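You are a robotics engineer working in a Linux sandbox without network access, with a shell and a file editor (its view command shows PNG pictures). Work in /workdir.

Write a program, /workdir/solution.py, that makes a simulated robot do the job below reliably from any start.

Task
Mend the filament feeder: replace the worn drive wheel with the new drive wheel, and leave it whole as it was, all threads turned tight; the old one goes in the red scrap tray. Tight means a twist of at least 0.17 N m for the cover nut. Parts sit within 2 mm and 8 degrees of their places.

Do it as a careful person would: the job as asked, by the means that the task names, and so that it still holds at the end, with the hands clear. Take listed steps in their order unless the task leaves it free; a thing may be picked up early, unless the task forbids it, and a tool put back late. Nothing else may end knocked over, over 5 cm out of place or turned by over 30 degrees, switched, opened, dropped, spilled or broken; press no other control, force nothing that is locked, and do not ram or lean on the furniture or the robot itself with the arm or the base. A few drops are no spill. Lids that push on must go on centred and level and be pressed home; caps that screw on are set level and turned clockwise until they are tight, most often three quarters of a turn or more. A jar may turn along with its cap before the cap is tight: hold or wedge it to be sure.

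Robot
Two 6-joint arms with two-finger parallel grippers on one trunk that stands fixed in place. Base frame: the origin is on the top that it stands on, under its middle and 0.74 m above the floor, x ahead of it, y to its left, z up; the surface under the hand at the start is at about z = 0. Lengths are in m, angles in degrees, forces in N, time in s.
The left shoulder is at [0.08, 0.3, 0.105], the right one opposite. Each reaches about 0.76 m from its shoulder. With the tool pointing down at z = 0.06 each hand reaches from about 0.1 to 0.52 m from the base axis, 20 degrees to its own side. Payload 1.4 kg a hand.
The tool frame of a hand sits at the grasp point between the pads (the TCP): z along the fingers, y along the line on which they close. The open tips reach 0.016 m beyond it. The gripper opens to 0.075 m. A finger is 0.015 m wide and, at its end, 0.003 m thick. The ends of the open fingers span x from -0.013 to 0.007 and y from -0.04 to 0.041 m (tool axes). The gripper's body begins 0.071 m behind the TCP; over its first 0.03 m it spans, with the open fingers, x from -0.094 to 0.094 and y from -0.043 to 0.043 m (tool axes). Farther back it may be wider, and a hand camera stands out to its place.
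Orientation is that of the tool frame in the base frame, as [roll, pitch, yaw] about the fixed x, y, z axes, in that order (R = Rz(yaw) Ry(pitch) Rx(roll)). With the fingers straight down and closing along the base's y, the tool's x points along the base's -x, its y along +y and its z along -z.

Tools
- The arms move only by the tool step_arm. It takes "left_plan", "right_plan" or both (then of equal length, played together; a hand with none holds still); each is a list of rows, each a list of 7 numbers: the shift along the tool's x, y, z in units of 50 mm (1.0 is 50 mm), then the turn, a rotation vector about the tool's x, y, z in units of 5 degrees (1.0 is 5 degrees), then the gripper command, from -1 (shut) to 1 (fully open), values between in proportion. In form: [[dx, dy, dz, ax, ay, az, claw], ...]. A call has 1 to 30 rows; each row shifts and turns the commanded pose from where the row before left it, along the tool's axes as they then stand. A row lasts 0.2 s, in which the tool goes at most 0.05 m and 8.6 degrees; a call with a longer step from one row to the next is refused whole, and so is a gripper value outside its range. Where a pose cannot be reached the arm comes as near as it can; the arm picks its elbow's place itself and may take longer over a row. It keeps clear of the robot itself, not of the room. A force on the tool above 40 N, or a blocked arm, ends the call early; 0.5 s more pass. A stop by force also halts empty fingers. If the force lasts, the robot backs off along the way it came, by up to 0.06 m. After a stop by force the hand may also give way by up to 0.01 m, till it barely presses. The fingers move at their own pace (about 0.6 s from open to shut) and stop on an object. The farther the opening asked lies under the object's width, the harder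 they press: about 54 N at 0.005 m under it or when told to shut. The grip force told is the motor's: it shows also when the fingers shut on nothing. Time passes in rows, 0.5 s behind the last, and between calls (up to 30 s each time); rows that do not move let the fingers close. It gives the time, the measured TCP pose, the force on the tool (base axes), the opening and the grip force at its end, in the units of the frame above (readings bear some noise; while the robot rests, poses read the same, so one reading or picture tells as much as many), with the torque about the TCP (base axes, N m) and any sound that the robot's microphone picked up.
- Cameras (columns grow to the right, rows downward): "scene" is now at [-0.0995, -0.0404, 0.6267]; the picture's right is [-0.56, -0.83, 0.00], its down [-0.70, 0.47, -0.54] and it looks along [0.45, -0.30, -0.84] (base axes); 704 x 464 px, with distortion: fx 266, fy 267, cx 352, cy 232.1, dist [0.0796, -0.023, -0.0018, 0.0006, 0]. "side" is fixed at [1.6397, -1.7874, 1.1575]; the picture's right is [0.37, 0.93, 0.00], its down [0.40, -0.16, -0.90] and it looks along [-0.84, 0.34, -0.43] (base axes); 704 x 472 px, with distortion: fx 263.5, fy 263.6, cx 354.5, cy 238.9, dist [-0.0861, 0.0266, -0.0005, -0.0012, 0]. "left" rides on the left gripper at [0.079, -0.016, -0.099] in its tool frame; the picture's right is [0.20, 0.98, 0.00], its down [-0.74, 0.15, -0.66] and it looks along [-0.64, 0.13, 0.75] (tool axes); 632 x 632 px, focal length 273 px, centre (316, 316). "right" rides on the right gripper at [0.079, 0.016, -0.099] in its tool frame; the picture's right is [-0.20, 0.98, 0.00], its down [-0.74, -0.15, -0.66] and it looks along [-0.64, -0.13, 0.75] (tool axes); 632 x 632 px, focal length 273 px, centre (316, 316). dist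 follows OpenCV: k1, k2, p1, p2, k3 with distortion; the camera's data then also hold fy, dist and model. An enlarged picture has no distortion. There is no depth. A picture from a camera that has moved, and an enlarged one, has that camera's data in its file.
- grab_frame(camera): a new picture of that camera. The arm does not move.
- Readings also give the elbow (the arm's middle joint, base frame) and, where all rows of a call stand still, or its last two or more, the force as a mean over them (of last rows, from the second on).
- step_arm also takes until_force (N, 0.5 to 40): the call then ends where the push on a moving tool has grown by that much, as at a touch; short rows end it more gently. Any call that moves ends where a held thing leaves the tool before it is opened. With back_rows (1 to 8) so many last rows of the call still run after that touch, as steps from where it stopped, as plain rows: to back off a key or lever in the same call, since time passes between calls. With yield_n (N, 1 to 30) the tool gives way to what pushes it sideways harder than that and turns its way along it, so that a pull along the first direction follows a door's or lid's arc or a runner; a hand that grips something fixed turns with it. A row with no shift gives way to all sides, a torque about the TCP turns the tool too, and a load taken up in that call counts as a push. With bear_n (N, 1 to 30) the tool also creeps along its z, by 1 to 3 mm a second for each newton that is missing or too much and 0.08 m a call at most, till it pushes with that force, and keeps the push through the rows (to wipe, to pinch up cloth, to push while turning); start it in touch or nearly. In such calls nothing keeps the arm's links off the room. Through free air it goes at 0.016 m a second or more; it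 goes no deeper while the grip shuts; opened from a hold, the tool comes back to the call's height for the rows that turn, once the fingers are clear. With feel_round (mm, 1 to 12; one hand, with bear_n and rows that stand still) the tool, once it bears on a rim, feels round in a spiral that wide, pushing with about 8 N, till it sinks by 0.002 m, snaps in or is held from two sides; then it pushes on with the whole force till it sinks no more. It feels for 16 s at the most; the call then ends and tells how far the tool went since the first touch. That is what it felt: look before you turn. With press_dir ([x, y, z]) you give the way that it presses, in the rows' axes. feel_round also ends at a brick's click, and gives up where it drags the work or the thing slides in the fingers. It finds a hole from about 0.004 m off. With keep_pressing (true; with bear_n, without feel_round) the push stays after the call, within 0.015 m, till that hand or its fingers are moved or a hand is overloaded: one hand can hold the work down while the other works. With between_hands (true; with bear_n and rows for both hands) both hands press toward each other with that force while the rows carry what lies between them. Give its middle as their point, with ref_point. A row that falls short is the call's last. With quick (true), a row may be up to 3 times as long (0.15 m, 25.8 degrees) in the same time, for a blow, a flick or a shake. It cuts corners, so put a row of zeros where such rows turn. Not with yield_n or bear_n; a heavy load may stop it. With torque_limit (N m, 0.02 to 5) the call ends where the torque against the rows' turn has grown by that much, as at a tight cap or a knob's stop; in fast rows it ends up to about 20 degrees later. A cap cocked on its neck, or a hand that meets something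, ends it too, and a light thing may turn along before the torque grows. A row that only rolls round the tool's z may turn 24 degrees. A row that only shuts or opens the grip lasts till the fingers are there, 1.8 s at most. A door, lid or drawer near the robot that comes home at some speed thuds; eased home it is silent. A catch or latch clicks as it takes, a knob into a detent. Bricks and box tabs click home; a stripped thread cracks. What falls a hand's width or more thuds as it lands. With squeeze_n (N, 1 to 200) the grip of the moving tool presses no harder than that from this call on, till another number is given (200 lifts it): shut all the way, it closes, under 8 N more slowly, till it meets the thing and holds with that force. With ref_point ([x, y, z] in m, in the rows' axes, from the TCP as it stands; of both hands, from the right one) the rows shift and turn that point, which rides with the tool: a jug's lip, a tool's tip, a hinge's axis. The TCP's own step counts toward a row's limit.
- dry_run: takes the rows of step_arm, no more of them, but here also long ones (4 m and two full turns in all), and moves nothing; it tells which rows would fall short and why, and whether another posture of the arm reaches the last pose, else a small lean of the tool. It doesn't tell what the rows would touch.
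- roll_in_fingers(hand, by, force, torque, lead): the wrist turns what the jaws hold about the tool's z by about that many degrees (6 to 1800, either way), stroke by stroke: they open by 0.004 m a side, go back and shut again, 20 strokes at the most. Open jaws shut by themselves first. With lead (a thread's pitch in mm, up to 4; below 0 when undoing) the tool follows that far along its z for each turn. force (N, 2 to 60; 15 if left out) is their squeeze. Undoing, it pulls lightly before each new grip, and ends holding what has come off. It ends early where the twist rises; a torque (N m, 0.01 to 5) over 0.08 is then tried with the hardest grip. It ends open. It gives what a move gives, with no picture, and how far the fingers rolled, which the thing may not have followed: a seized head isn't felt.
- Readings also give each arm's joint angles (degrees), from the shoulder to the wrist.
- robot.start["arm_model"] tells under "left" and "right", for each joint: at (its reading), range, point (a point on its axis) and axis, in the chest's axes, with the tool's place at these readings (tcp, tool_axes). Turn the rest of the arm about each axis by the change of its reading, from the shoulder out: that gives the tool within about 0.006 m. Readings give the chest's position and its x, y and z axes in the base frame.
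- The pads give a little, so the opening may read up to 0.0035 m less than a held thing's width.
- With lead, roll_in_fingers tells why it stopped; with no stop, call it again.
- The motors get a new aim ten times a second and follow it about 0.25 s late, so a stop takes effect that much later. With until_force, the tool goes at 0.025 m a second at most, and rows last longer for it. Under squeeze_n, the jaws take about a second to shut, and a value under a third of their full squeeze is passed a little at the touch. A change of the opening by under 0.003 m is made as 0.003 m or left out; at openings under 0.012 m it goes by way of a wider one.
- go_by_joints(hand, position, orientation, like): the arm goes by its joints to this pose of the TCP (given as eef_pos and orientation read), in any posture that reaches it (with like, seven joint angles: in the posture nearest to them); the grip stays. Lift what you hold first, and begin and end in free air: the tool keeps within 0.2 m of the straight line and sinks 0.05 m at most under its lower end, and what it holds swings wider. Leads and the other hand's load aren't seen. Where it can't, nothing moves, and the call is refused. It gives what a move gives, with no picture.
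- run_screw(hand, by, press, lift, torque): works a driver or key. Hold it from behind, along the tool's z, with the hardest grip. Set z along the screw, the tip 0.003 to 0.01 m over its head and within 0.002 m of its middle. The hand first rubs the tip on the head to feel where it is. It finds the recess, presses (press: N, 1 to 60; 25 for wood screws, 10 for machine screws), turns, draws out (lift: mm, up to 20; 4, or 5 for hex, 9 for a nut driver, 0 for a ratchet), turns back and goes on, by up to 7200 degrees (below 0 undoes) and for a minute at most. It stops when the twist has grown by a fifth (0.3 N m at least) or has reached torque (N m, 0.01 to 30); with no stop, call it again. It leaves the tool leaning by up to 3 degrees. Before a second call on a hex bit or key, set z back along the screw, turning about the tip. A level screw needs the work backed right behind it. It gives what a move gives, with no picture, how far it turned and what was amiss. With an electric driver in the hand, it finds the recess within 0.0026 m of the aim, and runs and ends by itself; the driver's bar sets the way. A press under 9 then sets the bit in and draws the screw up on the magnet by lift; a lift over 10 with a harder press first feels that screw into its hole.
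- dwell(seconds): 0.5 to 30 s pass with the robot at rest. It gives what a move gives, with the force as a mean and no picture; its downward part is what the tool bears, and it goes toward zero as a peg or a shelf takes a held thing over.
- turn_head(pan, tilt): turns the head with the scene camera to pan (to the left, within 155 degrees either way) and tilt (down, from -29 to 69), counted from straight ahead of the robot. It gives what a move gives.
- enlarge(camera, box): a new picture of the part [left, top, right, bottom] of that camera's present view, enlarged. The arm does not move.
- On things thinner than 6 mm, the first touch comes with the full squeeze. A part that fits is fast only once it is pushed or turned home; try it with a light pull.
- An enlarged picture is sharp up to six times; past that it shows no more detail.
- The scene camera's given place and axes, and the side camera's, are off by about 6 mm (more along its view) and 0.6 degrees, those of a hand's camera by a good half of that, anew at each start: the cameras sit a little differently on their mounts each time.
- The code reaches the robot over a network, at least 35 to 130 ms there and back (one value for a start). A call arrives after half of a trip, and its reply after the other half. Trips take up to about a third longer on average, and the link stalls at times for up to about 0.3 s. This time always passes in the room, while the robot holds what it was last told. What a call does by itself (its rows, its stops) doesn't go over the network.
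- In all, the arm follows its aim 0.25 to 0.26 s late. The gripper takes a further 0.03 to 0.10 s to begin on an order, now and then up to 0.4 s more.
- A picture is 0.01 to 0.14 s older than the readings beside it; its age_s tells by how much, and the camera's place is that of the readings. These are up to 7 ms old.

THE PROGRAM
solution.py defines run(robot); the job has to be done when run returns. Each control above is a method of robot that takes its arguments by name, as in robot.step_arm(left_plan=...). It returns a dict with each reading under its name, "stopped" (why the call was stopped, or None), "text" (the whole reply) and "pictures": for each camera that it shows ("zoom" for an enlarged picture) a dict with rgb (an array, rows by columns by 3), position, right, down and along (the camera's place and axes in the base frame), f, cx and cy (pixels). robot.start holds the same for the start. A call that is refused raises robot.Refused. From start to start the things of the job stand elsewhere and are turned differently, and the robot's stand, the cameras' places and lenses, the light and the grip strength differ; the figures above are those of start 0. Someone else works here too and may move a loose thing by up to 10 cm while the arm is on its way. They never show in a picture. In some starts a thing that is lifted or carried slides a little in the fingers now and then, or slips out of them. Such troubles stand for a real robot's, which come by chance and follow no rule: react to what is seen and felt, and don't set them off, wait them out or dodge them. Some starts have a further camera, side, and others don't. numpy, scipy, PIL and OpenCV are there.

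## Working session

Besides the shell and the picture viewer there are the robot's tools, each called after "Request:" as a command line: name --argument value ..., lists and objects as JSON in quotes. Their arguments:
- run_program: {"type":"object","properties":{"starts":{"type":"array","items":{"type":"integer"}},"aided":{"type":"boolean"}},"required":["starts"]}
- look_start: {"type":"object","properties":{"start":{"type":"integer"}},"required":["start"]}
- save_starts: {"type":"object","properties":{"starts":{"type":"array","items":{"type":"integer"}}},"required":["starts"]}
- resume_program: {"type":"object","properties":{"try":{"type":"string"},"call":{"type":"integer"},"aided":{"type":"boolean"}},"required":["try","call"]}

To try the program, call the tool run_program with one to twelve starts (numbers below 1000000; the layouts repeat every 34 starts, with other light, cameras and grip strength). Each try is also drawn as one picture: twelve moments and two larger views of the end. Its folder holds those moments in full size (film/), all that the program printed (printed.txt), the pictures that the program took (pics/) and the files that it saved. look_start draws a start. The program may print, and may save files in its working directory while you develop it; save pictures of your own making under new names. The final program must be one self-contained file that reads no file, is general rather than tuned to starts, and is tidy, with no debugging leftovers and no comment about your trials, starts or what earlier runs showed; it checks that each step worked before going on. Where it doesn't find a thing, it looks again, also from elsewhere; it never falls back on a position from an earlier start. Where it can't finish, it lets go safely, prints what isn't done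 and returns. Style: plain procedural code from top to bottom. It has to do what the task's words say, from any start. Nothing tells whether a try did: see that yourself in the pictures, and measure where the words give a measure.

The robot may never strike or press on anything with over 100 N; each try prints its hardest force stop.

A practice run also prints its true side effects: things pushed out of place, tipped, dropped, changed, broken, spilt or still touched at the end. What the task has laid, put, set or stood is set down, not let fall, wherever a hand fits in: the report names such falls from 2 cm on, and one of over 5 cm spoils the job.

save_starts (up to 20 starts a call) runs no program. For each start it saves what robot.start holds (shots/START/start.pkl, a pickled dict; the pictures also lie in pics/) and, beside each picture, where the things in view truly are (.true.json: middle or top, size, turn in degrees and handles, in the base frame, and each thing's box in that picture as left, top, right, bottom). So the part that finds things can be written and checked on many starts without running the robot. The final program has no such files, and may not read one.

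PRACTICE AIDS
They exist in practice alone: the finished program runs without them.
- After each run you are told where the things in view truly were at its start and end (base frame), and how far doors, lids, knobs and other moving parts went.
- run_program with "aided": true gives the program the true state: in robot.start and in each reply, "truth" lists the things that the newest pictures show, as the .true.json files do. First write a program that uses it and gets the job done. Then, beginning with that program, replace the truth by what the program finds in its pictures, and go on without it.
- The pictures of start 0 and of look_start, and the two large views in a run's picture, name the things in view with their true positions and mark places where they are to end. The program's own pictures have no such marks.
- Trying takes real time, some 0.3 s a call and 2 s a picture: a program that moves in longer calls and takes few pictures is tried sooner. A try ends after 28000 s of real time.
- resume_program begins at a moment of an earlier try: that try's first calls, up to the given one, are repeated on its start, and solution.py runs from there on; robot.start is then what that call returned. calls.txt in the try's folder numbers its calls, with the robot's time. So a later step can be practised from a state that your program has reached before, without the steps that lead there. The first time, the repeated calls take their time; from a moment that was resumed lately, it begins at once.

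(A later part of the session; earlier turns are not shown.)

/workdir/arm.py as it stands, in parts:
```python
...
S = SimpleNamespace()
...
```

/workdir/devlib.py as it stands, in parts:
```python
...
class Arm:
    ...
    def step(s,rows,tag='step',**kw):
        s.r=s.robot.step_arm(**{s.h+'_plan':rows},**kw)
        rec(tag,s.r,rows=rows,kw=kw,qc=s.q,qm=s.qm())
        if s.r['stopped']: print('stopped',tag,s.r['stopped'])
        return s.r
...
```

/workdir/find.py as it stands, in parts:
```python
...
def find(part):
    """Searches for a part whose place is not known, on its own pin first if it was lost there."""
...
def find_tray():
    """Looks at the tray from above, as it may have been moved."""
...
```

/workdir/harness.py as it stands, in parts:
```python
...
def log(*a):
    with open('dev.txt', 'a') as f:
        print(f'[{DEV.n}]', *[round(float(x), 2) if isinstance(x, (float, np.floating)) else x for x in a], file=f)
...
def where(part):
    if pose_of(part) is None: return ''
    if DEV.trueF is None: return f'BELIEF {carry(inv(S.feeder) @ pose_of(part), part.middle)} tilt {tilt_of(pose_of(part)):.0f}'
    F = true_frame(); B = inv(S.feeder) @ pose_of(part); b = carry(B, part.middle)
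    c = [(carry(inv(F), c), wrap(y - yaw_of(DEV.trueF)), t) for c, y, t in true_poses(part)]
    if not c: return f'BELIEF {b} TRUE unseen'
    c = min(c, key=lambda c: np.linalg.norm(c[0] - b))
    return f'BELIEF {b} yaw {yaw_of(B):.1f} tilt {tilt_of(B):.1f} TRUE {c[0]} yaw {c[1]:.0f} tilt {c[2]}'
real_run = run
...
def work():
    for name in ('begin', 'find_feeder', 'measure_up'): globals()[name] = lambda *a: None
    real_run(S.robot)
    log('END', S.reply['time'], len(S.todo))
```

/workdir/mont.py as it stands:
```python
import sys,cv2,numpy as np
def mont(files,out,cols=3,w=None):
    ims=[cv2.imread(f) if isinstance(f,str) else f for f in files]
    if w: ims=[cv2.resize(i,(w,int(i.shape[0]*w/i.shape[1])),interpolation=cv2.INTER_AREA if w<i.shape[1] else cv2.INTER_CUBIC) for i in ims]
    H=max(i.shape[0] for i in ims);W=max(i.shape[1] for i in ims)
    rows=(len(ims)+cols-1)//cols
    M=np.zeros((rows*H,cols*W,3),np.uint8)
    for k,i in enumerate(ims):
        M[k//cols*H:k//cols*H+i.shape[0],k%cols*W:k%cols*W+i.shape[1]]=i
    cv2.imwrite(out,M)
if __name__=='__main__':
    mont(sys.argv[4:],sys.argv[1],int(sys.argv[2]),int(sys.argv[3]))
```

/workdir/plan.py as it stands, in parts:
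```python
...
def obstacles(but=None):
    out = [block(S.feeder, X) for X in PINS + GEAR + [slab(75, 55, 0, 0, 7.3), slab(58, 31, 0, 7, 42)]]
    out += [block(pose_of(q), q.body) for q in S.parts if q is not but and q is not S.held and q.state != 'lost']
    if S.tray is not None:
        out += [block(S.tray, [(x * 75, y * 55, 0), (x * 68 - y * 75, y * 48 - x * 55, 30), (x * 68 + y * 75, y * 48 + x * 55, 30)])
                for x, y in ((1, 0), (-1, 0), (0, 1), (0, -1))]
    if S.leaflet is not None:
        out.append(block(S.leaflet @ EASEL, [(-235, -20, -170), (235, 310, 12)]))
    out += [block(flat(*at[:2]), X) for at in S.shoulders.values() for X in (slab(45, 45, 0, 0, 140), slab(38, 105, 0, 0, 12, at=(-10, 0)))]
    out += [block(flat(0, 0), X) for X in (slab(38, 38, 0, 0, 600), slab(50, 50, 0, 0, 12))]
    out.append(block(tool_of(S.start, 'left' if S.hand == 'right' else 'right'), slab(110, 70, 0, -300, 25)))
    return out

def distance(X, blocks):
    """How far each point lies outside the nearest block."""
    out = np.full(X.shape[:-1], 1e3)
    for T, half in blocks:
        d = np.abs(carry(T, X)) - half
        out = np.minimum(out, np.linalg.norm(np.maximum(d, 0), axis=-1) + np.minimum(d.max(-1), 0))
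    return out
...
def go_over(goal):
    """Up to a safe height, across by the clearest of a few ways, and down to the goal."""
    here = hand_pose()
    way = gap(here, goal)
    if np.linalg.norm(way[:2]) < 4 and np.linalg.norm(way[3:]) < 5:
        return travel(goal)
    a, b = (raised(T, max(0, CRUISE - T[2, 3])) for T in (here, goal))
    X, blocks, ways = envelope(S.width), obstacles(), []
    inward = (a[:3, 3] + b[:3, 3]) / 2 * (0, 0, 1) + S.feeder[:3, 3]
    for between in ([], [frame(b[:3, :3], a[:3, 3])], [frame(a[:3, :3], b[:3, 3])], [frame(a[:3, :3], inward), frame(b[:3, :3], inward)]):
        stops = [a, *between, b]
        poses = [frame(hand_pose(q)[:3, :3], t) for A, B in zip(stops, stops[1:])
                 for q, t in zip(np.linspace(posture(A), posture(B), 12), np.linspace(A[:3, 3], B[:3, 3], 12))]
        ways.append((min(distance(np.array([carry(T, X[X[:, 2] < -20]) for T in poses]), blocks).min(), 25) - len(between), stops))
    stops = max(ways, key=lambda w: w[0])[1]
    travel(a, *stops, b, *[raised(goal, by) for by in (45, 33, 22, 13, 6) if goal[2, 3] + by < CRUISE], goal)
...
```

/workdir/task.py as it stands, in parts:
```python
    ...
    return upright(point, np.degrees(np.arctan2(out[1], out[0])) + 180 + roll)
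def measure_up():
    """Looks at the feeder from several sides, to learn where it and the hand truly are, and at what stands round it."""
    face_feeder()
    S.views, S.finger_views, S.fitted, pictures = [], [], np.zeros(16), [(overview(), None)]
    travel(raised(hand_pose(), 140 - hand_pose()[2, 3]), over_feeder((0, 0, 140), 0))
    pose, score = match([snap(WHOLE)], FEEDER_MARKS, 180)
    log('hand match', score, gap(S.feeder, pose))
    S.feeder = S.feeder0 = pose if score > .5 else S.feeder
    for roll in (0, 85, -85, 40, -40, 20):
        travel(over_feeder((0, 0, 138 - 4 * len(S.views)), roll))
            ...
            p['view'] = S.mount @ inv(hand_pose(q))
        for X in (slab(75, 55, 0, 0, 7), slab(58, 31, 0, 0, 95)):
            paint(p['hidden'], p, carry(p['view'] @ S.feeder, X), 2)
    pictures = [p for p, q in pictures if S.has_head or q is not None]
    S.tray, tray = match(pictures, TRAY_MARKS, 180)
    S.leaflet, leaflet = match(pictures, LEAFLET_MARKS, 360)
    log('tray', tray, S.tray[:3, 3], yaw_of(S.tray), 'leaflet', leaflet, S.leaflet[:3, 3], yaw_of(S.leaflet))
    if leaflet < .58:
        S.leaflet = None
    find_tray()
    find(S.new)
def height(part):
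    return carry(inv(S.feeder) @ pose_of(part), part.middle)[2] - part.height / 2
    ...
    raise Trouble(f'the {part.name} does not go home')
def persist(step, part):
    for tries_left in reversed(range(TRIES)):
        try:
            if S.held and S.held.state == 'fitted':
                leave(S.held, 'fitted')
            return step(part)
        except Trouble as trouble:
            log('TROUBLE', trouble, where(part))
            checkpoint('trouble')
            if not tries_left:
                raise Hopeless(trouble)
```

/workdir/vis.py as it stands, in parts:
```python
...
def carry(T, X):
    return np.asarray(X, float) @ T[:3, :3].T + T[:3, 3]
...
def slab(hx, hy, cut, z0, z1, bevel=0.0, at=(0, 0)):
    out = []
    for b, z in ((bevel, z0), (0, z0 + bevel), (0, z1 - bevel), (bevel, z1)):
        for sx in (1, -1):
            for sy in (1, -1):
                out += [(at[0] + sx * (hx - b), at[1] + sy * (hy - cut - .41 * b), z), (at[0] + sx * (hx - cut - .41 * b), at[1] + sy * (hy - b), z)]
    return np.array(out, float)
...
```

```bash
cd /workdir && cat lg.py | head -30; python3 lg.py 32.161 26 37 | cut -c1-260; python3 lg.py 32.58 20 32 | cut -c1-260; python3 lg.py 32.59 30 38 | cut -c1-260; cat dw.py
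```

```text
import pickle, sys, numpy as np
np.set_printoptions(suppress=True, linewidth=220, precision=2)
def load(run):
    import glob
    d = glob.glob(f'/workdir/runs/{int(run):03d}_*')[0] if str(run).isdigit() else '/workdir/runs/%03d_start%d' % tuple(map(int, str(run).split('.')))
    out=[]
    with open(d+'/log.pks','rb') as f:
        while True:
            try: e=pickle.load(f); e['dir']=d; out.append(e)
            except EOFError: break
    return out
if __name__=='__main__':
    L=load(sys.argv[1]); a=int(sys.argv[2]) if len(sys.argv)>2 else 0; b=int(sys.argv[3]) if len(sys.argv)>3 else 10**9
    for e in L:
        if a<=e['n']<=b:
            kw=dict(e['kw']); h='left' if 'left_plan' in kw or kw.get('hand')=='left' or kw.get('camera')=='left' else 'right'
            pl=kw.pop(h+'_plan',None)
            s=''
            if pl is not None:
                pl=np.array(pl); s=f"rows {len(pl)} d {pl[:,:3].sum(0)*50} r {pl[:,3:6].sum(0)*5} g {(pl[-1,6]+1)*37.5:.0f}"
            if h+'_eef_pos' in e:
                print(e['n'],e['name'],kw,s,'| t',e['time'],'p',np.array(e[h+'_eef_pos'])*1e3,'q',np.array(e[h+'_joint angles'])[[0,1,3,4,5,6]],'w',round(e[h+'_grip_width']*1e3,1),'F',e[h+'_contact_force'],'M',e[h+'_wrist_torque'],e.get('stopped') or '')
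            else: print(e['n'],e['name'],kw)
26 enlarge {'camera': 'left', 'box': [0, 0, 632, 632]}
27 enlarge {'camera': 'left', 'box': [0, 0, 232, 232]}
28 step_arm {} rows 20 d [  66.27 -116.11    2.65] r [-2.07  0.44 39.97] g 75 | t 38.6 p [117.7 210.5 127.4] q [ 44.7 -26.6 124.8  84.2  89.   27.3] w 75.0 F [0.1, -0.4, 0.0] M [0.0, 0.03, -0.03] 
29 enlarge {'camera': 'left', 'box': [0, 0, 632, 632]}
30 enlarge {'camera': 'left', 'box': [239, 219, 369, 349]}
31 step_arm {} rows 24 d [-29.05 110.49 -13.21] r [-13.46 -38.82 -70.99] g 75 | t 41.7 p [115.4 217.1 130. ] q [ 42.5 -30.8 125.8  84.7  89.3  29.4] w 75.0 F [0.2, -0.1, 1.6] M [0.01, 0.02, -0.01] 
32 step_arm {} rows 1 d [0. 0. 0.] r [0. 0. 0.] g 75 | t 42.4 p [115.4 217.1 130. ] q [ 42.5 -30.8 125.8  84.7  89.3  29.5] w 75.0 F [-0.3, -1.0, 0.1] M [-0.03, 0.02, 0.0] 
33 step_arm {} rows 25 d [-159.09  195.04  -14.49] r [  0.46   0.55 -60.81] g 75 | t 43.9 p [115.4 217.1 130. ] q [ 42.5 -30.8 125.8  84.7  89.3  29.5] w 75.0 F [0.0, -1.3, 1.5] M [-0.06, -0.02, -0.03] 
34 step_arm {} rows 1 d [0. 0. 0.] r [0. 0. 0.] g 75 | t 44.7 p [115.4 217.1 130. ] q [ 42.5 -30.8 125.8  84.7  89.3  29.5] w 75.0 F [-0.4, -0.6, -0.4] M [-0.01, 0.02, -0.05] 
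35 step_arm {} rows 22 d [-162.79  168.47  -13.79] r [  0.34   0.86 -45.72] g 75 | t 46.2 p [115.4 217.1 130. ] q [ 42.5 -30.8 125.8  84.7  89.3  29.5] w 75.0 F [-0.4, -0.7, -0.4] M [0.03, 0.0, -0.01] 
36 step_arm {} rows 1 d [0. 0. 0.] r [0. 0. 0.] g 75 | t 46.9 p [115.4 217.1 130. ] q [ 42.5 -30.8 125.8  84.7  89.3  29.5] w 75.0 F [0.5, -0.5, 0.3] M [-0.03, 0.04, -0.03] 
37 step_arm {} rows 20 d [-162.83  135.67  -13.02] r [  0.24   1.15 -30.72] g 75 | t 51.6 p [272.9 358.7 137.7] q [-15.8   0.3 101.9  79.9  90.1   2.4] w 75.0 F [-1.1, 0.5, -0.6] M [-0.01, 0.02, -0.05] 
20 enlarge {'camera': 'right', 'box': [0, 0, 632, 632]}
21 enlarge {'camera': 'scene', 'box': [0, 0, 704, 464]}
22 step_arm {} rows 19 d [ 31.79 212.32  -0.31] r [-0.4   1.02  3.68] g 75 | t 27.1 p [ 193.3 -157.1  127.5] q [ 46.   -6.9 110.6  76.7  89.6   2.7] w 75.0 F [-0.3, 0.2, -0.4] M [0.05, 0.01, 0.04] 
23 enlarge {'camera': 'right', 'box': [0, 0, 632, 632]}
24 step_arm {} rows 1 d [0. 0. 0.] r [0. 0. 0.] g 75 | t 28.2 p [ 193.2 -157.1  127.5] q [ 46.   -6.9 110.6  76.7  89.6   2.7] w 75.0 F [0.1, 0.3, -0.7] M [-0.02, 0.05, 0.02] 
25 enlarge {'camera': 'scene', 'box': [191, 91, 437, 338]}
26 step_arm {} rows 25 d [ 42.32 221.8    1.55] r [   0.32    0.77 -120.  ] g 75 | t 32.3 p [  36.3 -218.4  129.8] q [109.4 -32.4 126.5  85.6  89.5  -7.9] w 75.0 F [0.6, 0.0, 0.2] M [0.0, 0.02, 0.0] 
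27 step_arm {} rows 1 d [0. 0. 0.] r [0. 0. 0.] g 75 | t 33.0 p [  36.3 -219.   129.8] q [109.4 -32.4 126.5  85.7  89.5  -7.6] w 75.0 F [0.4, 0.8, 0.4] M [0.03, 0.02, 0.03] 
28 step_arm {} rows 30 d [ 182.96 -234.89   -3.27] r [ 0.62 -0.27 -0.04] g 75 | t 34.6 p [  36.3 -219.   129.8] q [109.4 -32.4 126.5  85.7  89.5  -7.6] w 75.0 F [0.9, -0.1, 1.1] M [0.01, 0.0, 0.0] 
29 step_arm {} rows 1 d [0. 0. 0.] r [0. 0. 0.] g 75 | t 35.3 p [  36.3 -219.   129.8] q [109.4 -32.4 126.5  85.7  89.5  -7.6] w 75.0 F [0.2, 0.4, 1.2] M [-0.02, 0.03, 0.02] 
30 step_arm {} rows 30 d [ 182.42 -235.16   -3.27] r [ 0.72 -0.37 -0.24] g 75 | t 36.9 p [  36.3 -219.   129.8] q [109.4 -32.4 126.5  85.7  89.5  -7.6] w 75.0 F [0.5, 1.1, 0.8] M [0.03, 0.0, 0.0] 
31 step_arm {} rows 1 d [0. 0. 0.] r [0. 0. 0.] g 75 | t 37.7 p [  36.3 -219.   129.8] q [109.4 -32.4 126.5  85.7  89.5  -7.6] w 75.0 F [0.3, 0.9, 0.6] M [0.03, 0.01, 0.03] 
32 step_arm {} rows 22 d [ -46.51 -220.48   -9.8 ] r [ 1.27  0.21 99.33] g 75 | t 39.2 p [  36.3 -219.   129.8] q [109.4 -32.4 126.5  85.7  89.5  -7.6] w 75.0 F [0.7, 0.8, 1.1] M [0.02, 0.01, 0.04] 
30 enlarge {'camera': 'left', 'box': [0, 0, 632, 632]}
31 enlarge {'camera': 'left', 'box': [0, 0, 171, 171]}
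32 enlarge {'camera': 'left', 'box': [0, 0, 165, 165]}
33 enlarge {'camera': 'left', 'box': [83, 0, 220, 136]}
34 enlarge {'camera': 'left', 'box': [105, 17, 239, 152]}
35 enlarge {'camera': 'left', 'box': [0, 0, 182, 182]}
36 step_arm {} rows 17 d [ 52.17  36.14 -23.05] r [ -1.77 -30.15 -37.22] g 75 | t 46.5 p [125.8 330.2 137.9] q [-26.9 -54.4 129.8  84.3  94.4  21.2] w 74.9 F [1.3, -0.9, 2.0] M [0.01, -0.05, -0.03] 
37 step_arm {} rows 1 d [0. 0. 0.] r [0. 0. 0.] g 75 | t 47.4 p [125.9 330.1 137.9] q [-26.9 -54.4 129.8  84.3  94.4  21.4] w 74.9 F [0.7, 0.6, 1.0] M [0.01, -0.04, -0.03] 
38 step_arm {} rows 16 d [-153.84   14.48   29.59] r [-2.16 22.22  1.69] g 75 | t 51.4 p [212.4 457.1 129.9] q [-46.    0.6 103.5  78.8  90.4   2.2] w 74.9 F [-0.8, -1.7, 0.3] M [0.02, 0.0, -0.01] 
import os
os.chdir('/workdir')
exec('\n'.join(open(f+'.py').read() for f in ('vis','arm','scene','calib','see','find','plan','task')))
from lg import load
from mont import mont
def log(*a): print(*a)
_L={}
import pickle
def pic(run,n,tint=None):
    if run not in _L: _L[run]=load(run)
    e=[e for e in _L[run] if e['n']<=n and 'file' in e][-1]
    import copy; S.shunned=[]; S.has_head=True; vars(S).update(copy.deepcopy(e['S'])); S.heard=''
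    S.start=pickle.load(open(e['dir']+'/start.pkl','rb'))
    S.reply=([S.start]+[r for r in _L[run] if r['n']<e['n'] and r['name']=='step_arm'])[-1]
    z=dict(e['cam']); z['rgb']=cv2.imread(e['dir']+'/'+e['file'])[...,::-1].copy()
    S.robot=SimpleNamespace(enlarge=lambda **k: dict(pictures=dict(zoom=z)))
    if tint is not None: S.tint=tint
    p=picture(e['kw']['camera'],e['kw']['box']); p['e']=e; p['q']=getattr(S,'q',None)
    old = S.parts; held = S.held; list_parts()
    for a, b in zip(old, S.parts):
        b.state, b.pose, b.grasp, b.rise = a.state, a.pose, a.grasp, getattr(a,'rise',0)
        if a is held: S.held = b
    return p
def truths(start):
    import json
    tr=json.load(open(f'shots/{start%34}/pics/000_scene.true.json'))
    tr=tr if isinstance(tr,list) else tr['things']
    return {t['name']:flat(t['centre'][0]*1e3,t['centre'][1]*1e3,0,t['yaw']) for t in tr if 'centre' in t}
def survey(run):
    ns=[e['n'] for e in load(run) if 'file' in e and 3<=e['n']<=22 and e['n']!=(6 if int(run[:2])>25 else 4) and (e['kw']['camera']=='scene' or e['kw']['box'][2]==632)]
    tint={}; ps=[pic(run,n,tint) for n in ns]
    for p in ps:
        if p['e']['kw']['camera']!='scene': p['view']=S.mount@inv(hand_pose(p['q']))
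    return ps
np.set_printoptions(suppress=True,linewidth=200,precision=2)
def drawfit(p,part,pose,hidden=None,half=None):
    hidden=p['hidden'] if hidden is None else hidden
    T,info=fit(p,p['view']@pose,part.model,hidden,part.middle,[.01]*6,(3,))
    im=p['rgb'][...,::-1].copy(); cs,_=cv2.findContours(hidden,cv2.RETR_LIST,cv2.CHAIN_APPROX_NONE);cv2.drawContours(im,cs,-1,(255,0,255),1)
    for P,n,c,b in visible(p,T,part.model,hidden):
        for u,g in zip(pixels(p,P).round().astype(int),info['good'][info['body']==b]): cv2.circle(im,tuple(int(v) for v in u),2,(0,255,0) if g else (255,255,0),-1)
    uv=pixels(p,carry(T,part.body)); c=(uv.min(0)+uv.max(0))/2; half=half or np.ptp(uv,axis=0).max()*.75
    return cv2.getRectSubPix(im,(int(2*half),int(2*half)),tuple(map(float,c)))
def ring(r,z,at=(0,0),n=40):
    a=np.arange(n)*2*np.pi/n
    return np.c_[at[0]+r*np.cos(a),at[1]+r*np.sin(a),np.full(n,z)]
def crop(p,T,centre,half,pts,k=5):
    c=pixels(p,carry(T,centre)); x0,y0=(c-half).round().astype(int)
    im=cv2.warpAffine(p['rgb'][...,::-1].copy(),np.array([[k,0,-x0*k+(k-1)/2],[0,k,-y0*k+(k-1)/2]],float),(2*half*k,2*half*k),flags=cv2.INTER_CUBIC)
    for X in pts:
        for u in (pixels(p,carry(T,X))-(x0,y0))*k+(k-1)/2: cv2.circle(im,tuple(int(round(v)) for v in u),1,(0,255,0),-1)
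    return im
def sheet(ims,cols,w,out='v/a.png'):
    ims=[cv2.resize(i,(w,w*i.shape[0]//i.shape[1]),interpolation=cv2.INTER_AREA) for i in ims]
    h=max(i.shape[0] for i in ims); ims=[np.pad(i,((0,h-i.shape[0]),(0,0),(0,0))) for i in ims]
    ims+= [np.zeros_like(ims[0])]*(-len(ims)%cols)
    cv2.imwrite(out,np.vstack([np.hstack(ims[i:i+cols]) for i in range(0,len(ims),cols)]))
```

```bash
cd /workdir && ls runs/032_start58 runs/032_start58/film | head -60; cat build.sh r.sh s.sh l.sh
```

```text
runs/032_start58:
c001.png
c003.png
c005.png
c007.png
c008.png
c009.png
c011.png
c012.png
c013.png
c015.png
c016.png
c017.png
c019.png
c020.png
c021.png
c023.png
c025.png
calls.txt
dev.txt
film
film.png
log.pks
pics
printed.txt
solution.py
start.pkl
states.pks

runs/032_start58/film:
00_0s.png
01_5s.png
02_5s.png
03_16s.png
04_21s.png
05_21s.png
06_27s.png
07_27s.png
08_32s.png
09_38s.png
10_38s.png
11_39s.png
#!/bin/bash
cd /workdir; cat vis.py arm.py scene.py calib.py see.py find.py plan.py task.py main.py harness.py ${1:-exp0.py} > solution.py; python3 -m py_compile solution.py; python3 -m pyflakes solution.py 2>/dev/null | grep -v "redefinition"; true
#!/bin/bash
# r.sh 027_start0 CALL : build a resume program
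cd /workdir; printf "def run(robot):\n    resume(robot, '$1', $2)\n    work()\n" > exp.py; ./build.sh exp.py
#!/bin/bash
for d in /workdir/runs/$(printf %03d $1)_*; do echo "== $(basename $d): $(tail -n 3 $d/printed.txt | cut -c1-200)"; grep -E "TROUBLE|STOPPED|thud|crack|FOUND|REFUSED|END${2:+|$2}" $d/dev.txt | sed 's/lead \[[^]]*\]//; s/  */ /g; s/\[ /[/g; s/the commanded pose is now the measured one//; s/(the readings are from after the stop)//' | cut -c1-${3:-170}; done
#!/bin/bash
# l.sh 030_start39 from to [exclude]
awk -F'[][]' "\$2>=$2 && \$2<=$3" /workdir/runs/$1/dev.txt | sed 's/lead \[[^]]*\]//; s/play \[.*//; s/  */ /g; s/\[ /[/g; s/\.0\([],]\)/\1/g' | grep -Ev "${4:-^$}" | cut -c1-${5:-190}
```

```bash
cd /workdir && python3 - <<'E'
import re
def sub(f,a,b):
    s=open(f).read(); assert s.count(a)==1,(f,a,s.count(a)); open(f,'w').write(s.replace(a,b))
sub('plan.py',"slab(45, 45, 0, 0, 140)","slab(45, 45, 0, 0, 330)")
sub('plan.py',"""        ways.append((min(distance(np.array([carry(T, X[X[:, 2] < -20]) for T in poses]), blocks).min(), 25) - len(between), stops))
    stops = max(ways, key=lambda w: w[0])[1]""","""        rooms = distance(np.array([carry(T, X[X[:, 2] < -20]) for T in poses]), blocks).min(1)
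        ways.append((np.maximum(0, min(25, rooms[0], rooms[-1]) - rooms).max() + np.maximum(0, 15 - rooms).mean() + len(between), stops))
    stops = min(ways, key=lambda w: w[0])[1]""")
sub('task.py',"""        S.leaflet = None
    find_tray()
    find(S.new)
""","""        S.leaflet = None
""")
sub('task.py',"def persist(step, part):","def persist(step, *part):")
sub('task.py',"return step(part)","return step(*part)")
sub('task.py',"log('TROUBLE', trouble, where(part))","log('TROUBLE', trouble, *map(where, part))")
sub('main.py',"""        measure_up()
""","""        persist(measure_up)
        persist(find_tray)
        persist(find, S.new)
""")
sub('harness.py',"""    for name in ('begin', 'find_feeder', 'measure_up'): globals()[name] = lambda *a: None
    real_run(S.robot)
""","""    global persist
    for name in ('begin', 'find_feeder'): globals()[name] = lambda *a: None
    old = persist
    persist = lambda step, *a: None if step in (measure_up, find_tray, find) else old(step, *a)
    real_run(S.robot)
""")
E
./build.sh
```

```text
(no output)
```

Request:
run_program --starts '[58,161,35,37,48,49,50,51,52,53,55]'

```text
start 58: the program ran to its end; ended at 1557 s after 777 calls; force stops 0; side effects: none; picture: runs/033_start58/film.png
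truly, at the start (base frame, m): new drive wheel middle [0.332, -0.174, 0.009], turned -138.0 degrees; feeder cover middle [0.36, -0.289, 0.074], turned 140.0 degrees; cover nut middle [0.395, -0.319, 0.085], turned 140.0 degrees; cover nut middle [0.325, -0.26, 0.085], turned 140.0 degrees; feed knob middle [0.36, -0.289, 0.089], turned 140.0 degrees; red scrap tray top [0.185, -0.172, 0.003], turned 146.0 degrees; red scrap tray middle [0.185, -0.172, 0.015], turned 146.0 degrees; leaflet middle [0.232, -0.564, 0.133], turned 128.0 degrees
truly, at the end (base frame, m): new drive wheel middle [0.36, -0.289, 0.051], turned 80.0 degrees; feeder cover middle [0.361, -0.289, 0.074], turned 140.0 degrees; cover nut middle [0.395, -0.319, 0.085], turned -106.0 degrees; cover nut middle [0.325, -0.26, 0.085], turned -64.0 degrees; feed knob middle [0.36, -0.289, 0.089], turned 140.0 degrees; worn drive wheel middle [0.187, -0.175, 0.013], turned -94.0 degrees; red scrap tray top [0.185, -0.172, 0.003], turned 146.0 degrees; leaflet middle [0.232, -0.564, 0.133], turned 128.0 degrees; red scrap tray middle [0.185, -0.172, 0.015], turned 146.0 degrees
The feeder is mended and the worn wheel is in the scrap tray.

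start 161: the program ran to its end; ended at 108 s after 50 calls; force stops 0; side effects: none; picture: runs/033_start161/film.png
truly, at the start (base frame, m): feeder cover middle [0.168, 0.206, 0.074], turned -100.0 degrees; notepad middle [0.432, -0.317, 0.004], turned -12.0 degrees; leaflet middle [0.492, 0.27, 0.133], turned -109.0 degrees; red scrap tray middle [0.208, 0.034, 0.015], turned -76.0 degrees; pen pot middle [0.402, -0.637, 0.049], turned -100.0 degrees
truly, at the end (base frame, m): feeder cover middle [0.168, 0.206, 0.074], turned -100.0 degrees; cover nut middle [0.176, 0.251, 0.085], turned -100.0 degrees; feed knob middle [0.168, 0.206, 0.089], turned -100.0 degrees; notepad middle [0.432, -0.317, 0.004], turned -12.0 degrees; leaflet middle [0.492, 0.27, 0.133], turned -109.0 degrees; pen pot middle [0.402, -0.637, 0.049], turned -100.0 degrees; red scrap tray middle [0.208, 0.034, 0.015], turned -76.0 degrees
Stopped, as the hand could not get where it was sent. Not done: remove the feed knob, remove the cover nut, remove the cover nut, remove the cover, remove the bearing, remove the worn wheel, refit the new wheel, refit the bearing, refit the cover, refit the cover nut, refit the cover nut, refit the feed knob, scrap the worn wheel

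start 35: the program ran to its end; ended at 1405 s after 631 calls; force stops 0; side effects: none; picture: runs/033_start35/film.png
truly, at the start (base frame, m): new drive wheel middle [0.444, -0.439, 0.009], turned -134.0 degrees; feeder cover middle [0.353, -0.233, 0.074], turned -39.0 degrees; cover nut middle [0.317, -0.204, 0.085], turned -39.0 degrees; cover nut middle [0.388, -0.262, 0.085], turned -39.0 degrees; feed knob middle [0.353, -0.233, 0.089], turned -39.0 degrees; red scrap tray top [0.527, -0.343, 0.003], turned 7.0 degrees; red scrap tray middle [0.527, -0.343, 0.015], turned 7.0 degrees; masking tape middle [0.19, 0.387, 0.013], turned -39.0 degrees; leaflet middle [0.598, -0.048, 0.133], turned -37.0 degrees
truly, at the end (base frame, m): new drive wheel middle [0.352, -0.233, 0.051], turned -98.0 degrees; feeder cover middle [0.353, -0.233, 0.074], turned -40.0 degrees; cover nut middle [0.317, -0.204, 0.085], turned 94.0 degrees; cover nut middle [0.388, -0.262, 0.085], turned 67.0 degrees; feed knob middle [0.353, -0.233, 0.089], turned -40.0 degrees; worn drive wheel middle [0.526, -0.345, 0.013], turned 4.0 degrees; red scrap tray top [0.527, -0.343, 0.003], turned 7.0 degrees; masking tape middle [0.19, 0.387, 0.013], turned -39.0 degrees; leaflet middle [0.598, -0.048, 0.133], turned -37.0 degrees; red scrap tray middle [0.527, -0.343, 0.015], turned 7.0 degrees
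The feeder is mended and the worn wheel is in the scrap tray.

start 37: the program ran to its end; ended at 1404 s after 652 calls; force stops 0; side effects: none; picture: runs/033_start37/film.png
truly, at the start (base frame, m): new drive wheel middle [0.196, 0.101, 0.009], turned -111.0 degrees; feeder cover middle [0.311, 0.17, 0.074], turned -133.0 degrees; cover nut middle [0.342, 0.204, 0.085], turned -133.0 degrees; cover nut middle [0.28, 0.136, 0.085], turned -133.0 degrees; feed knob middle [0.311, 0.17, 0.089], turned -133.0 degrees; red scrap tray top [0.238, -0.037, 0.003], turned -147.0 degrees; notepad middle [0.252, -0.413, 0.004], turned -45.0 degrees; red scrap tray middle [0.238, -0.037, 0.015], turned -147.0 degrees; leaflet middle [0.572, 0.017, 0.133], turned -134.0 degrees
truly, at the end (base frame, m): new drive wheel middle [0.311, 0.17, 0.051], turned -14.0 degrees; feeder cover middle [0.311, 0.17, 0.074], turned -132.0 degrees; cover nut middle [0.342, 0.204, 0.085], turned -14.0 degrees; cover nut middle [0.28, 0.136, 0.085], turned -83.0 degrees; feed knob middle [0.311, 0.17, 0.089], turned -133.0 degrees; worn drive wheel middle [0.24, -0.034, 0.013], turned 114.0 degrees; red scrap tray top [0.238, -0.037, 0.003], turned -147.0 degrees; notepad middle [0.252, -0.413, 0.004], turned -45.0 degrees; red scrap tray middle [0.238, -0.037, 0.015], turned -147.0 degrees; leaflet middle [0.572, 0.017, 0.133], turned -134.0 degrees
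The feeder is mended and the worn wheel is in the scrap tray.

start 48: the program ran to its end; ended at 1482 s after 691 calls; force stops 0; side effects: none; picture: runs/033_start48/film.png
truly, at the start (base frame, m): new drive wheel middle [0.21, 0.195, 0.009], turned 121.0 degrees; feeder cover middle [0.298, 0.182, 0.074], turned -122.0 degrees; cover nut middle [0.323, 0.221, 0.085], turned -122.0 degrees; cover nut middle [0.274, 0.143, 0.085], turned -122.0 degrees; feed knob middle [0.298, 0.182, 0.089], turned -122.0 degrees; red scrap tray top [0.273, -0.004, 0.003], turned -129.0 degrees; notepad middle [0.347, -0.402, 0.004], turned -34.0 degrees; leaflet middle [0.531, 0.008, 0.133], turned -125.0 degrees; red scrap tray middle [0.273, -0.004, 0.015], turned -129.0 degrees
truly, at the end (base frame, m): feeder cover middle [0.298, 0.182, 0.074], turned -122.0 degrees; cover nut middle [0.323, 0.221, 0.085], turned -56.0 degrees; cover nut middle [0.274, 0.143, 0.085], turned -25.0 degrees; feed knob middle [0.298, 0.182, 0.089], turned -122.0 degrees; worn drive wheel middle [0.274, -0.001, 0.013], turned 134.0 degrees; red scrap tray top [0.273, -0.004, 0.003], turned -129.0 degrees; notepad middle [0.347, -0.402, 0.004], turned -34.0 degrees; leaflet middle [0.531, 0.008, 0.133], turned -125.0 degrees; red scrap tray middle [0.273, -0.004, 0.015], turned -129.0 degrees
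The feeder is mended and the worn wheel is in the scrap tray.

start 49: the program ran to its end; ended at 1519 s after 703 calls; force stops 0; side effects: none; picture: runs/033_start49/film.png
truly, at the start (base frame, m): new drive wheel middle [0.2, 0.348, 0.009], turned 16.0 degrees; feeder cover middle [0.32, 0.213, 0.074], turned -130.0 degrees; cover nut middle [0.349, 0.248, 0.085], turned -130.0 degrees; cover nut middle [0.291, 0.177, 0.085], turned -130.0 degrees; feed knob middle [0.32, 0.213, 0.089], turned -130.0 degrees; red scrap tray top [0.198, 0.068, 0.003], turned -98.0 degrees; notepad middle [0.29, -0.372, 0.004], turned -42.0 degrees; leaflet middle [0.62, 0.098, 0.133], turned -116.0 degrees; red scrap tray middle [0.198, 0.068, 0.015], turned -98.0 degrees
truly, at the end (base frame, m): new drive wheel middle [0.32, 0.213, 0.051], turned -8.0 degrees; feeder cover middle [0.321, 0.213, 0.074], turned -129.0 degrees; cover nut middle [0.349, 0.248, 0.085], turned -34.0 degrees; cover nut middle [0.291, 0.177, 0.085], turned -32.0 degrees; feed knob middle [0.32, 0.213, 0.089], turned -130.0 degrees; worn drive wheel middle [0.197, 0.068, 0.013], turned 141.0 degrees; red scrap tray top [0.198, 0.068, 0.003], turned -98.0 degrees; notepad middle [0.29, -0.372, 0.004], turned -42.0 degrees; red scrap tray middle [0.198, 0.068, 0.015], turned -98.0 degrees; leaflet middle [0.62, 0.098, 0.133], turned -116.0 degrees
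The feeder is mended and the worn wheel is in the scrap tray.

start 50: the program ran to its end; ended at 1445 s after 673 calls; force stops 0; side effects: none; picture: runs/033_start50/film.png
truly, at the start (base frame, m): new drive wheel middle [0.302, -0.331, 0.009], turned -23.0 degrees; feeder cover middle [0.313, -0.225, 0.074], turned -51.0 degrees; cover nut middle [0.284, -0.189, 0.085], turned -51.0 degrees; cover nut middle [0.342, -0.261, 0.085], turned -51.0 degrees; feed knob middle [0.313, -0.225, 0.089], turned -51.0 degrees; red scrap tray top [0.495, -0.311, 0.003], turned -40.0 degrees; red scrap tray middle [0.495, -0.311, 0.015], turned -40.0 degrees; masking tape middle [0.277, 0.415, 0.013], turned -51.0 degrees; leaflet middle [0.522, -0.019, 0.133], turned -46.0 degrees
truly, at the end (base frame, m): new drive wheel middle [0.313, -0.225, 0.051], turned 11.0 degrees; feeder cover middle [0.312, -0.226, 0.074], turned -51.0 degrees; cover nut middle [0.284, -0.189, 0.085], turned 110.0 degrees; cover nut middle [0.342, -0.261, 0.085], turned -26.0 degrees; feed knob middle [0.313, -0.225, 0.089], turned -51.0 degrees; worn drive wheel middle [0.494, -0.316, 0.013], turned -41.0 degrees; red scrap tray top [0.495, -0.311, 0.003], turned -40.0 degrees; masking tape middle [0.277, 0.415, 0.013], turned -51.0 degrees; leaflet middle [0.522, -0.019, 0.133], turned -46.0 degrees; red scrap tray middle [0.495, -0.311, 0.015], turned -40.0 degrees
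The feeder is mended and the worn wheel is in the scrap tray.

start 51: the program ran to its end; ended at 1446 s after 654 calls; force stops 1, the hardest at 40 N; side effects: none; picture: runs/033_start51/film.png
truly, at the start (base frame, m): new drive wheel middle [0.342, -0.368, 0.009], turned -70.0 degrees; feeder cover middle [0.304, -0.242, 0.074], turned -51.0 degrees; cover nut middle [0.275, -0.206, 0.085], turned -51.0 degrees; cover nut middle [0.333, -0.278, 0.085], turned -51.0 degrees; feed knob middle [0.304, -0.242, 0.089], turned -51.0 degrees; red scrap tray top [0.481, -0.425, 0.003], turned -66.0 degrees; red scrap tray middle [0.481, -0.425, 0.015], turned -66.0 degrees; masking tape middle [0.267, 0.398, 0.013], turned -51.0 degrees; leaflet middle [0.537, -0.037, 0.133], turned -53.0 degrees
truly, at the end (base frame, m): new drive wheel middle [0.304, -0.242, 0.051], turned 69.0 degrees; feeder cover middle [0.303, -0.242, 0.074], turned 129.0 degrees; cover nut middle [0.275, -0.206, 0.085], turned 107.0 degrees; cover nut middle [0.333, -0.278, 0.085], turned -7.0 degrees; feed knob middle [0.304, -0.242, 0.089], turned -51.0 degrees; worn drive wheel middle [0.481, -0.426, 0.013], turned 111.0 degrees; red scrap tray top [0.481, -0.425, 0.003], turned -66.0 degrees; masking tape middle [0.267, 0.398, 0.013], turned -51.0 degrees; red scrap tray middle [0.481, -0.425, 0.015], turned -66.0 degrees; leaflet middle [0.537, -0.037, 0.133], turned -53.0 degrees
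The feeder is mended and the worn wheel is in the scrap tray.

start 52: the program ran to its end; ended at 1695 s after 822 calls; force stops 0; side effects: none; picture: runs/033_start52/film.png
truly, at the start (base frame, m): new drive wheel middle [0.287, -0.148, 0.009], turned -36.0 degrees; feeder cover middle [0.337, -0.239, 0.074], turned -48.0 degrees; cover nut middle [0.306, -0.205, 0.085], turned -48.0 degrees; cover nut middle [0.368, -0.273, 0.085], turned -48.0 degrees; feed knob middle [0.337, -0.239, 0.089], turned -48.0 degrees; red scrap tray top [0.295, -0.403, 0.003], turned -115.0 degrees; masking tape middle [0.265, 0.398, 0.013], turned -48.0 degrees; red scrap tray middle [0.295, -0.403, 0.015], turned -115.0 degrees; leaflet middle [0.517, -0.031, 0.133], turned -59.0 degrees
truly, at the end (base frame, m): new drive wheel middle [0.337, -0.24, 0.051], turned 135.0 degrees; feeder cover middle [0.336, -0.239, 0.074], turned 132.0 degrees; cover nut middle [0.306, -0.205, 0.085], turned 85.0 degrees; cover nut middle [0.368, -0.273, 0.085], turned 129.0 degrees; feed knob middle [0.337, -0.239, 0.089], turned -48.0 degrees; worn drive wheel middle [0.293, -0.402, 0.013], turned -14.0 degrees; red scrap tray top [0.295, -0.403, 0.003], turned -115.0 degrees; masking tape middle [0.265, 0.398, 0.013], turned -48.0 degrees; red scrap tray middle [0.295, -0.403, 0.015], turned -115.0 degrees; leaflet middle [0.517, -0.031, 0.133], turned -59.0 degrees
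The feeder is mended and the worn wheel is in the scrap tray.

start 53: the program ran to its end; ended at 1425 s after 645 calls; force stops 0; side effects: none; picture: runs/033_start53/film.png
truly, at the start (base frame, m): new drive wheel middle [0.234, -0.292, 0.009], turned 111.0 degrees; feeder cover middle [0.315, -0.223, 0.074], turned -47.0 degrees; cover nut middle [0.284, -0.189, 0.085], turned -47.0 degrees; cover nut middle [0.346, -0.256, 0.085], turned -47.0 degrees; feed knob middle [0.315, -0.223, 0.089], turned -47.0 degrees; red scrap tray top [0.52, -0.38, 0.003], turned -44.0 degrees; red scrap tray middle [0.52, -0.38, 0.015], turned -44.0 degrees; masking tape middle [0.237, 0.414, 0.013], turned -47.0 degrees; leaflet middle [0.494, -0.029, 0.133], turned -48.0 degrees
truly, at the end (base frame, m): feeder cover middle [0.314, -0.223, 0.074], turned -47.0 degrees; cover nut middle [0.284, -0.189, 0.085], turned 96.0 degrees; cover nut middle [0.346, -0.256, 0.085], turned 15.0 degrees; feed knob middle [0.315, -0.223, 0.089], turned -48.0 degrees; worn drive wheel middle [0.517, -0.376, 0.013], turned -41.0 degrees; red scrap tray top [0.52, -0.38, 0.003], turned -44.0 degrees; masking tape middle [0.237, 0.414, 0.013], turned -47.0 degrees; leaflet middle [0.494, -0.029, 0.133], turned -48.0 degrees; red scrap tray middle [0.52, -0.38, 0.015], turned -44.0 degrees
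The feeder is mended and the worn wheel is in the scrap tray.

start 55: the program ran to its end; ended at 1370 s after 659 calls; force stops 0; side effects: none; picture: runs/033_start55/film.png
truly, at the start (base frame, m): new drive wheel middle [0.279, 0.108, 0.009], turned -6.0 degrees; feeder cover middle [0.318, 0.206, 0.074], turned -126.0 degrees; cover nut middle [0.345, 0.243, 0.085], turned -126.0 degrees; cover nut middle [0.291, 0.168, 0.085], turned -126.0 degrees; feed knob middle [0.318, 0.206, 0.089], turned -126.0 degrees; red scrap tray top [0.198, -0.013, 0.003], turned 176.0 degrees; notepad middle [0.328, -0.38, 0.004], turned -38.0 degrees; leaflet middle [0.559, 0.083, 0.133], turned -126.0 degrees; red scrap tray middle [0.198, -0.013, 0.015], turned 176.0 degrees
truly, at the end (base frame, m): feeder cover middle [0.318, 0.206, 0.074], turned -126.0 degrees; cover nut middle [0.345, 0.243, 0.085], turned -1.0 degrees; cover nut middle [0.291, 0.168, 0.085], turned -30.0 degrees; feed knob middle [0.318, 0.206, 0.089], turned -125.0 degrees; worn drive wheel middle [0.2, -0.012, 0.013], turned 116.0 degrees; red scrap tray top [0.198, -0.013, 0.003], turned 176.0 degrees; notepad middle [0.328, -0.38, 0.004], turned -38.0 degrees; red scrap tray middle [0.198, -0.013, 0.015], turned 176.0 degrees; leaflet middle [0.559, 0.083, 0.133], turned -126.0 degrees
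The feeder is mended and the worn wheel is in the scrap tray.
```

```bash
cd /workdir && ./s.sh 33 | cut -c1-200
```

```text
== 033_start161: Stopped, as the hand could not get where it was sent. Not done: remove the feed knob, remove the cover nut, remove the cover nut, remove the cover, remove the bearing, remove the worn
[27] TROUBLE the hand could not get where it was sent 
[32] TROUBLE the hand could not get where it was sent 
[37] TROUBLE the hand could not get where it was sent 
[42] TROUBLE the hand could not get where it was sent 
[47] TROUBLE the hand could not get where it was sent 
[50] END 107.8 13
== 033_start35: The feeder is mended and the worn wheel is in the scrap tray.
[32] FOUND new wheel BELIEF [-203.61 101.25 7.07] tilt 1
[631] END 1405.1 0
== 033_start37: The feeder is mended and the worn wheel is in the scrap tray.
[31] FOUND new wheel BELIEF [-130.26 38.53 9.36] tilt 0
[362] STOPPED step_arm stopped in row 6 (left hand): the held thing left the tool; 
[362] TROUBLE the cover left the fingers BELIEF [-37.65 -105.96 25.32] tilt 1
[369] FOUND cover BELIEF [-36.94 -109.19 5.96] tilt 0
[652] END 1403.9 0
== 033_start48: The feeder is mended and the worn wheel is in the scrap tray.
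[32] FOUND new wheel BELIEF [-34.19 82.69 7.76] tilt 0
[691] END 1481.9 0
== 033_start49: The feeder is mended and the worn wheel is in the scrap tray.
[34] TROUBLE the hand could not get where it was sent 
[44] TROUBLE the hand could not get where it was sent 
[59] FOUND new wheel BELIEF [26.77 180.26 5.59] tilt 2
[424] TROUBLE the cover nut is not where it was BELIEF [-132.56 -105.36 9.17] tilt 0
[435] FOUND cover nut BELIEF [-144.81 -165.95 9.61] tilt 0
[703] END 1519.2 0
== 033_start50: The feeder is mended and the worn wheel is in the scrap tray.
[31] FOUND new wheel BELIEF [-76.93 76.08 8.01] tilt 0
[673] END 1444.7 0
== 033_start51: The feeder is mended and the worn wheel is in the scrap tray.
[31] FOUND new wheel BELIEF [-123.85 51.04 9.33] tilt 0
[247] STOPPED step_arm stopped in row 1 (right hand): the force on the tool passed its limit at 40 N ; 
[247] TROUBLE the hand could not get where it was sent BELIEF [0. 0. 64.5] tilt 0
[654] END 1445.6 0
== 033_start52: The feeder is mended and the worn wheel is in the scrap tray.
[31] FOUND new wheel BELIEF [101.94 -23.6 9.42] tilt 0
[260] STOPPED step_arm stopped in row 9 (right hand): the held thing left the tool; 
[260] TROUBLE the cover left the fingers BELIEF [79.21 -38.58 110.22] tilt 0
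[267] FOUND cover BELIEF [65.39 -60.79 16.44] tilt 11
[463] TROUBLE the cover nut is not where it was BELIEF [26.99 -106.5 7.75] tilt 0
[526] FOUND cover nut BELIEF [31.29 -138.69 7.23] tilt 0
[822] END 1694.5 0
== 033_start53: The feeder is mended and the worn wheel is in the scrap tray.
[32] FOUND new wheel BELIEF [3.31 108.19 8.87] tilt 0
[359] TROUBLE the cover is not where it was BELIEF [167.73 -71.32 6.07] tilt 1
[366] FOUND cover BELIEF [113.71 -116.43 3.67] tilt 0
[645] END 1424.6 0
== 033_start55: The feeder is mended and the worn wheel is in the scrap tray.
[31] FOUND new wheel BELIEF [-100.86 -25.27 9.68] tilt 0
[659] END 1370.4 0
== 033_start58: The feeder is mended and the worn wheel is in the scrap tray.
[27] TROUBLE the hand could not get where it was sent 
[35] FOUND new wheel BELIEF [94.43 -70.94 8.62] tilt 2
[542] TROUBLE the hand could not get where it was sent BELIEF [-46. 0. 85.] tilt 0
[554] STOPPED step_arm stopped in row 19 (right hand): the held thing left the tool; 
[554] TROUBLE the cover nut left the fingers BELIEF [-59.72 -9.55 86.3 ] tilt 3
[568] FOUND cover nut BELIEF [-46.61 1.75 85.81] tilt 1
[590] STOPPED step_arm stopped in row 6 (right hand): the held thing left the tool; 
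[590] TROUBLE the cover nut left the fingers BELIEF [-46.87 -0.63 103.79] tilt 2
[777] END 1556.9 0
```

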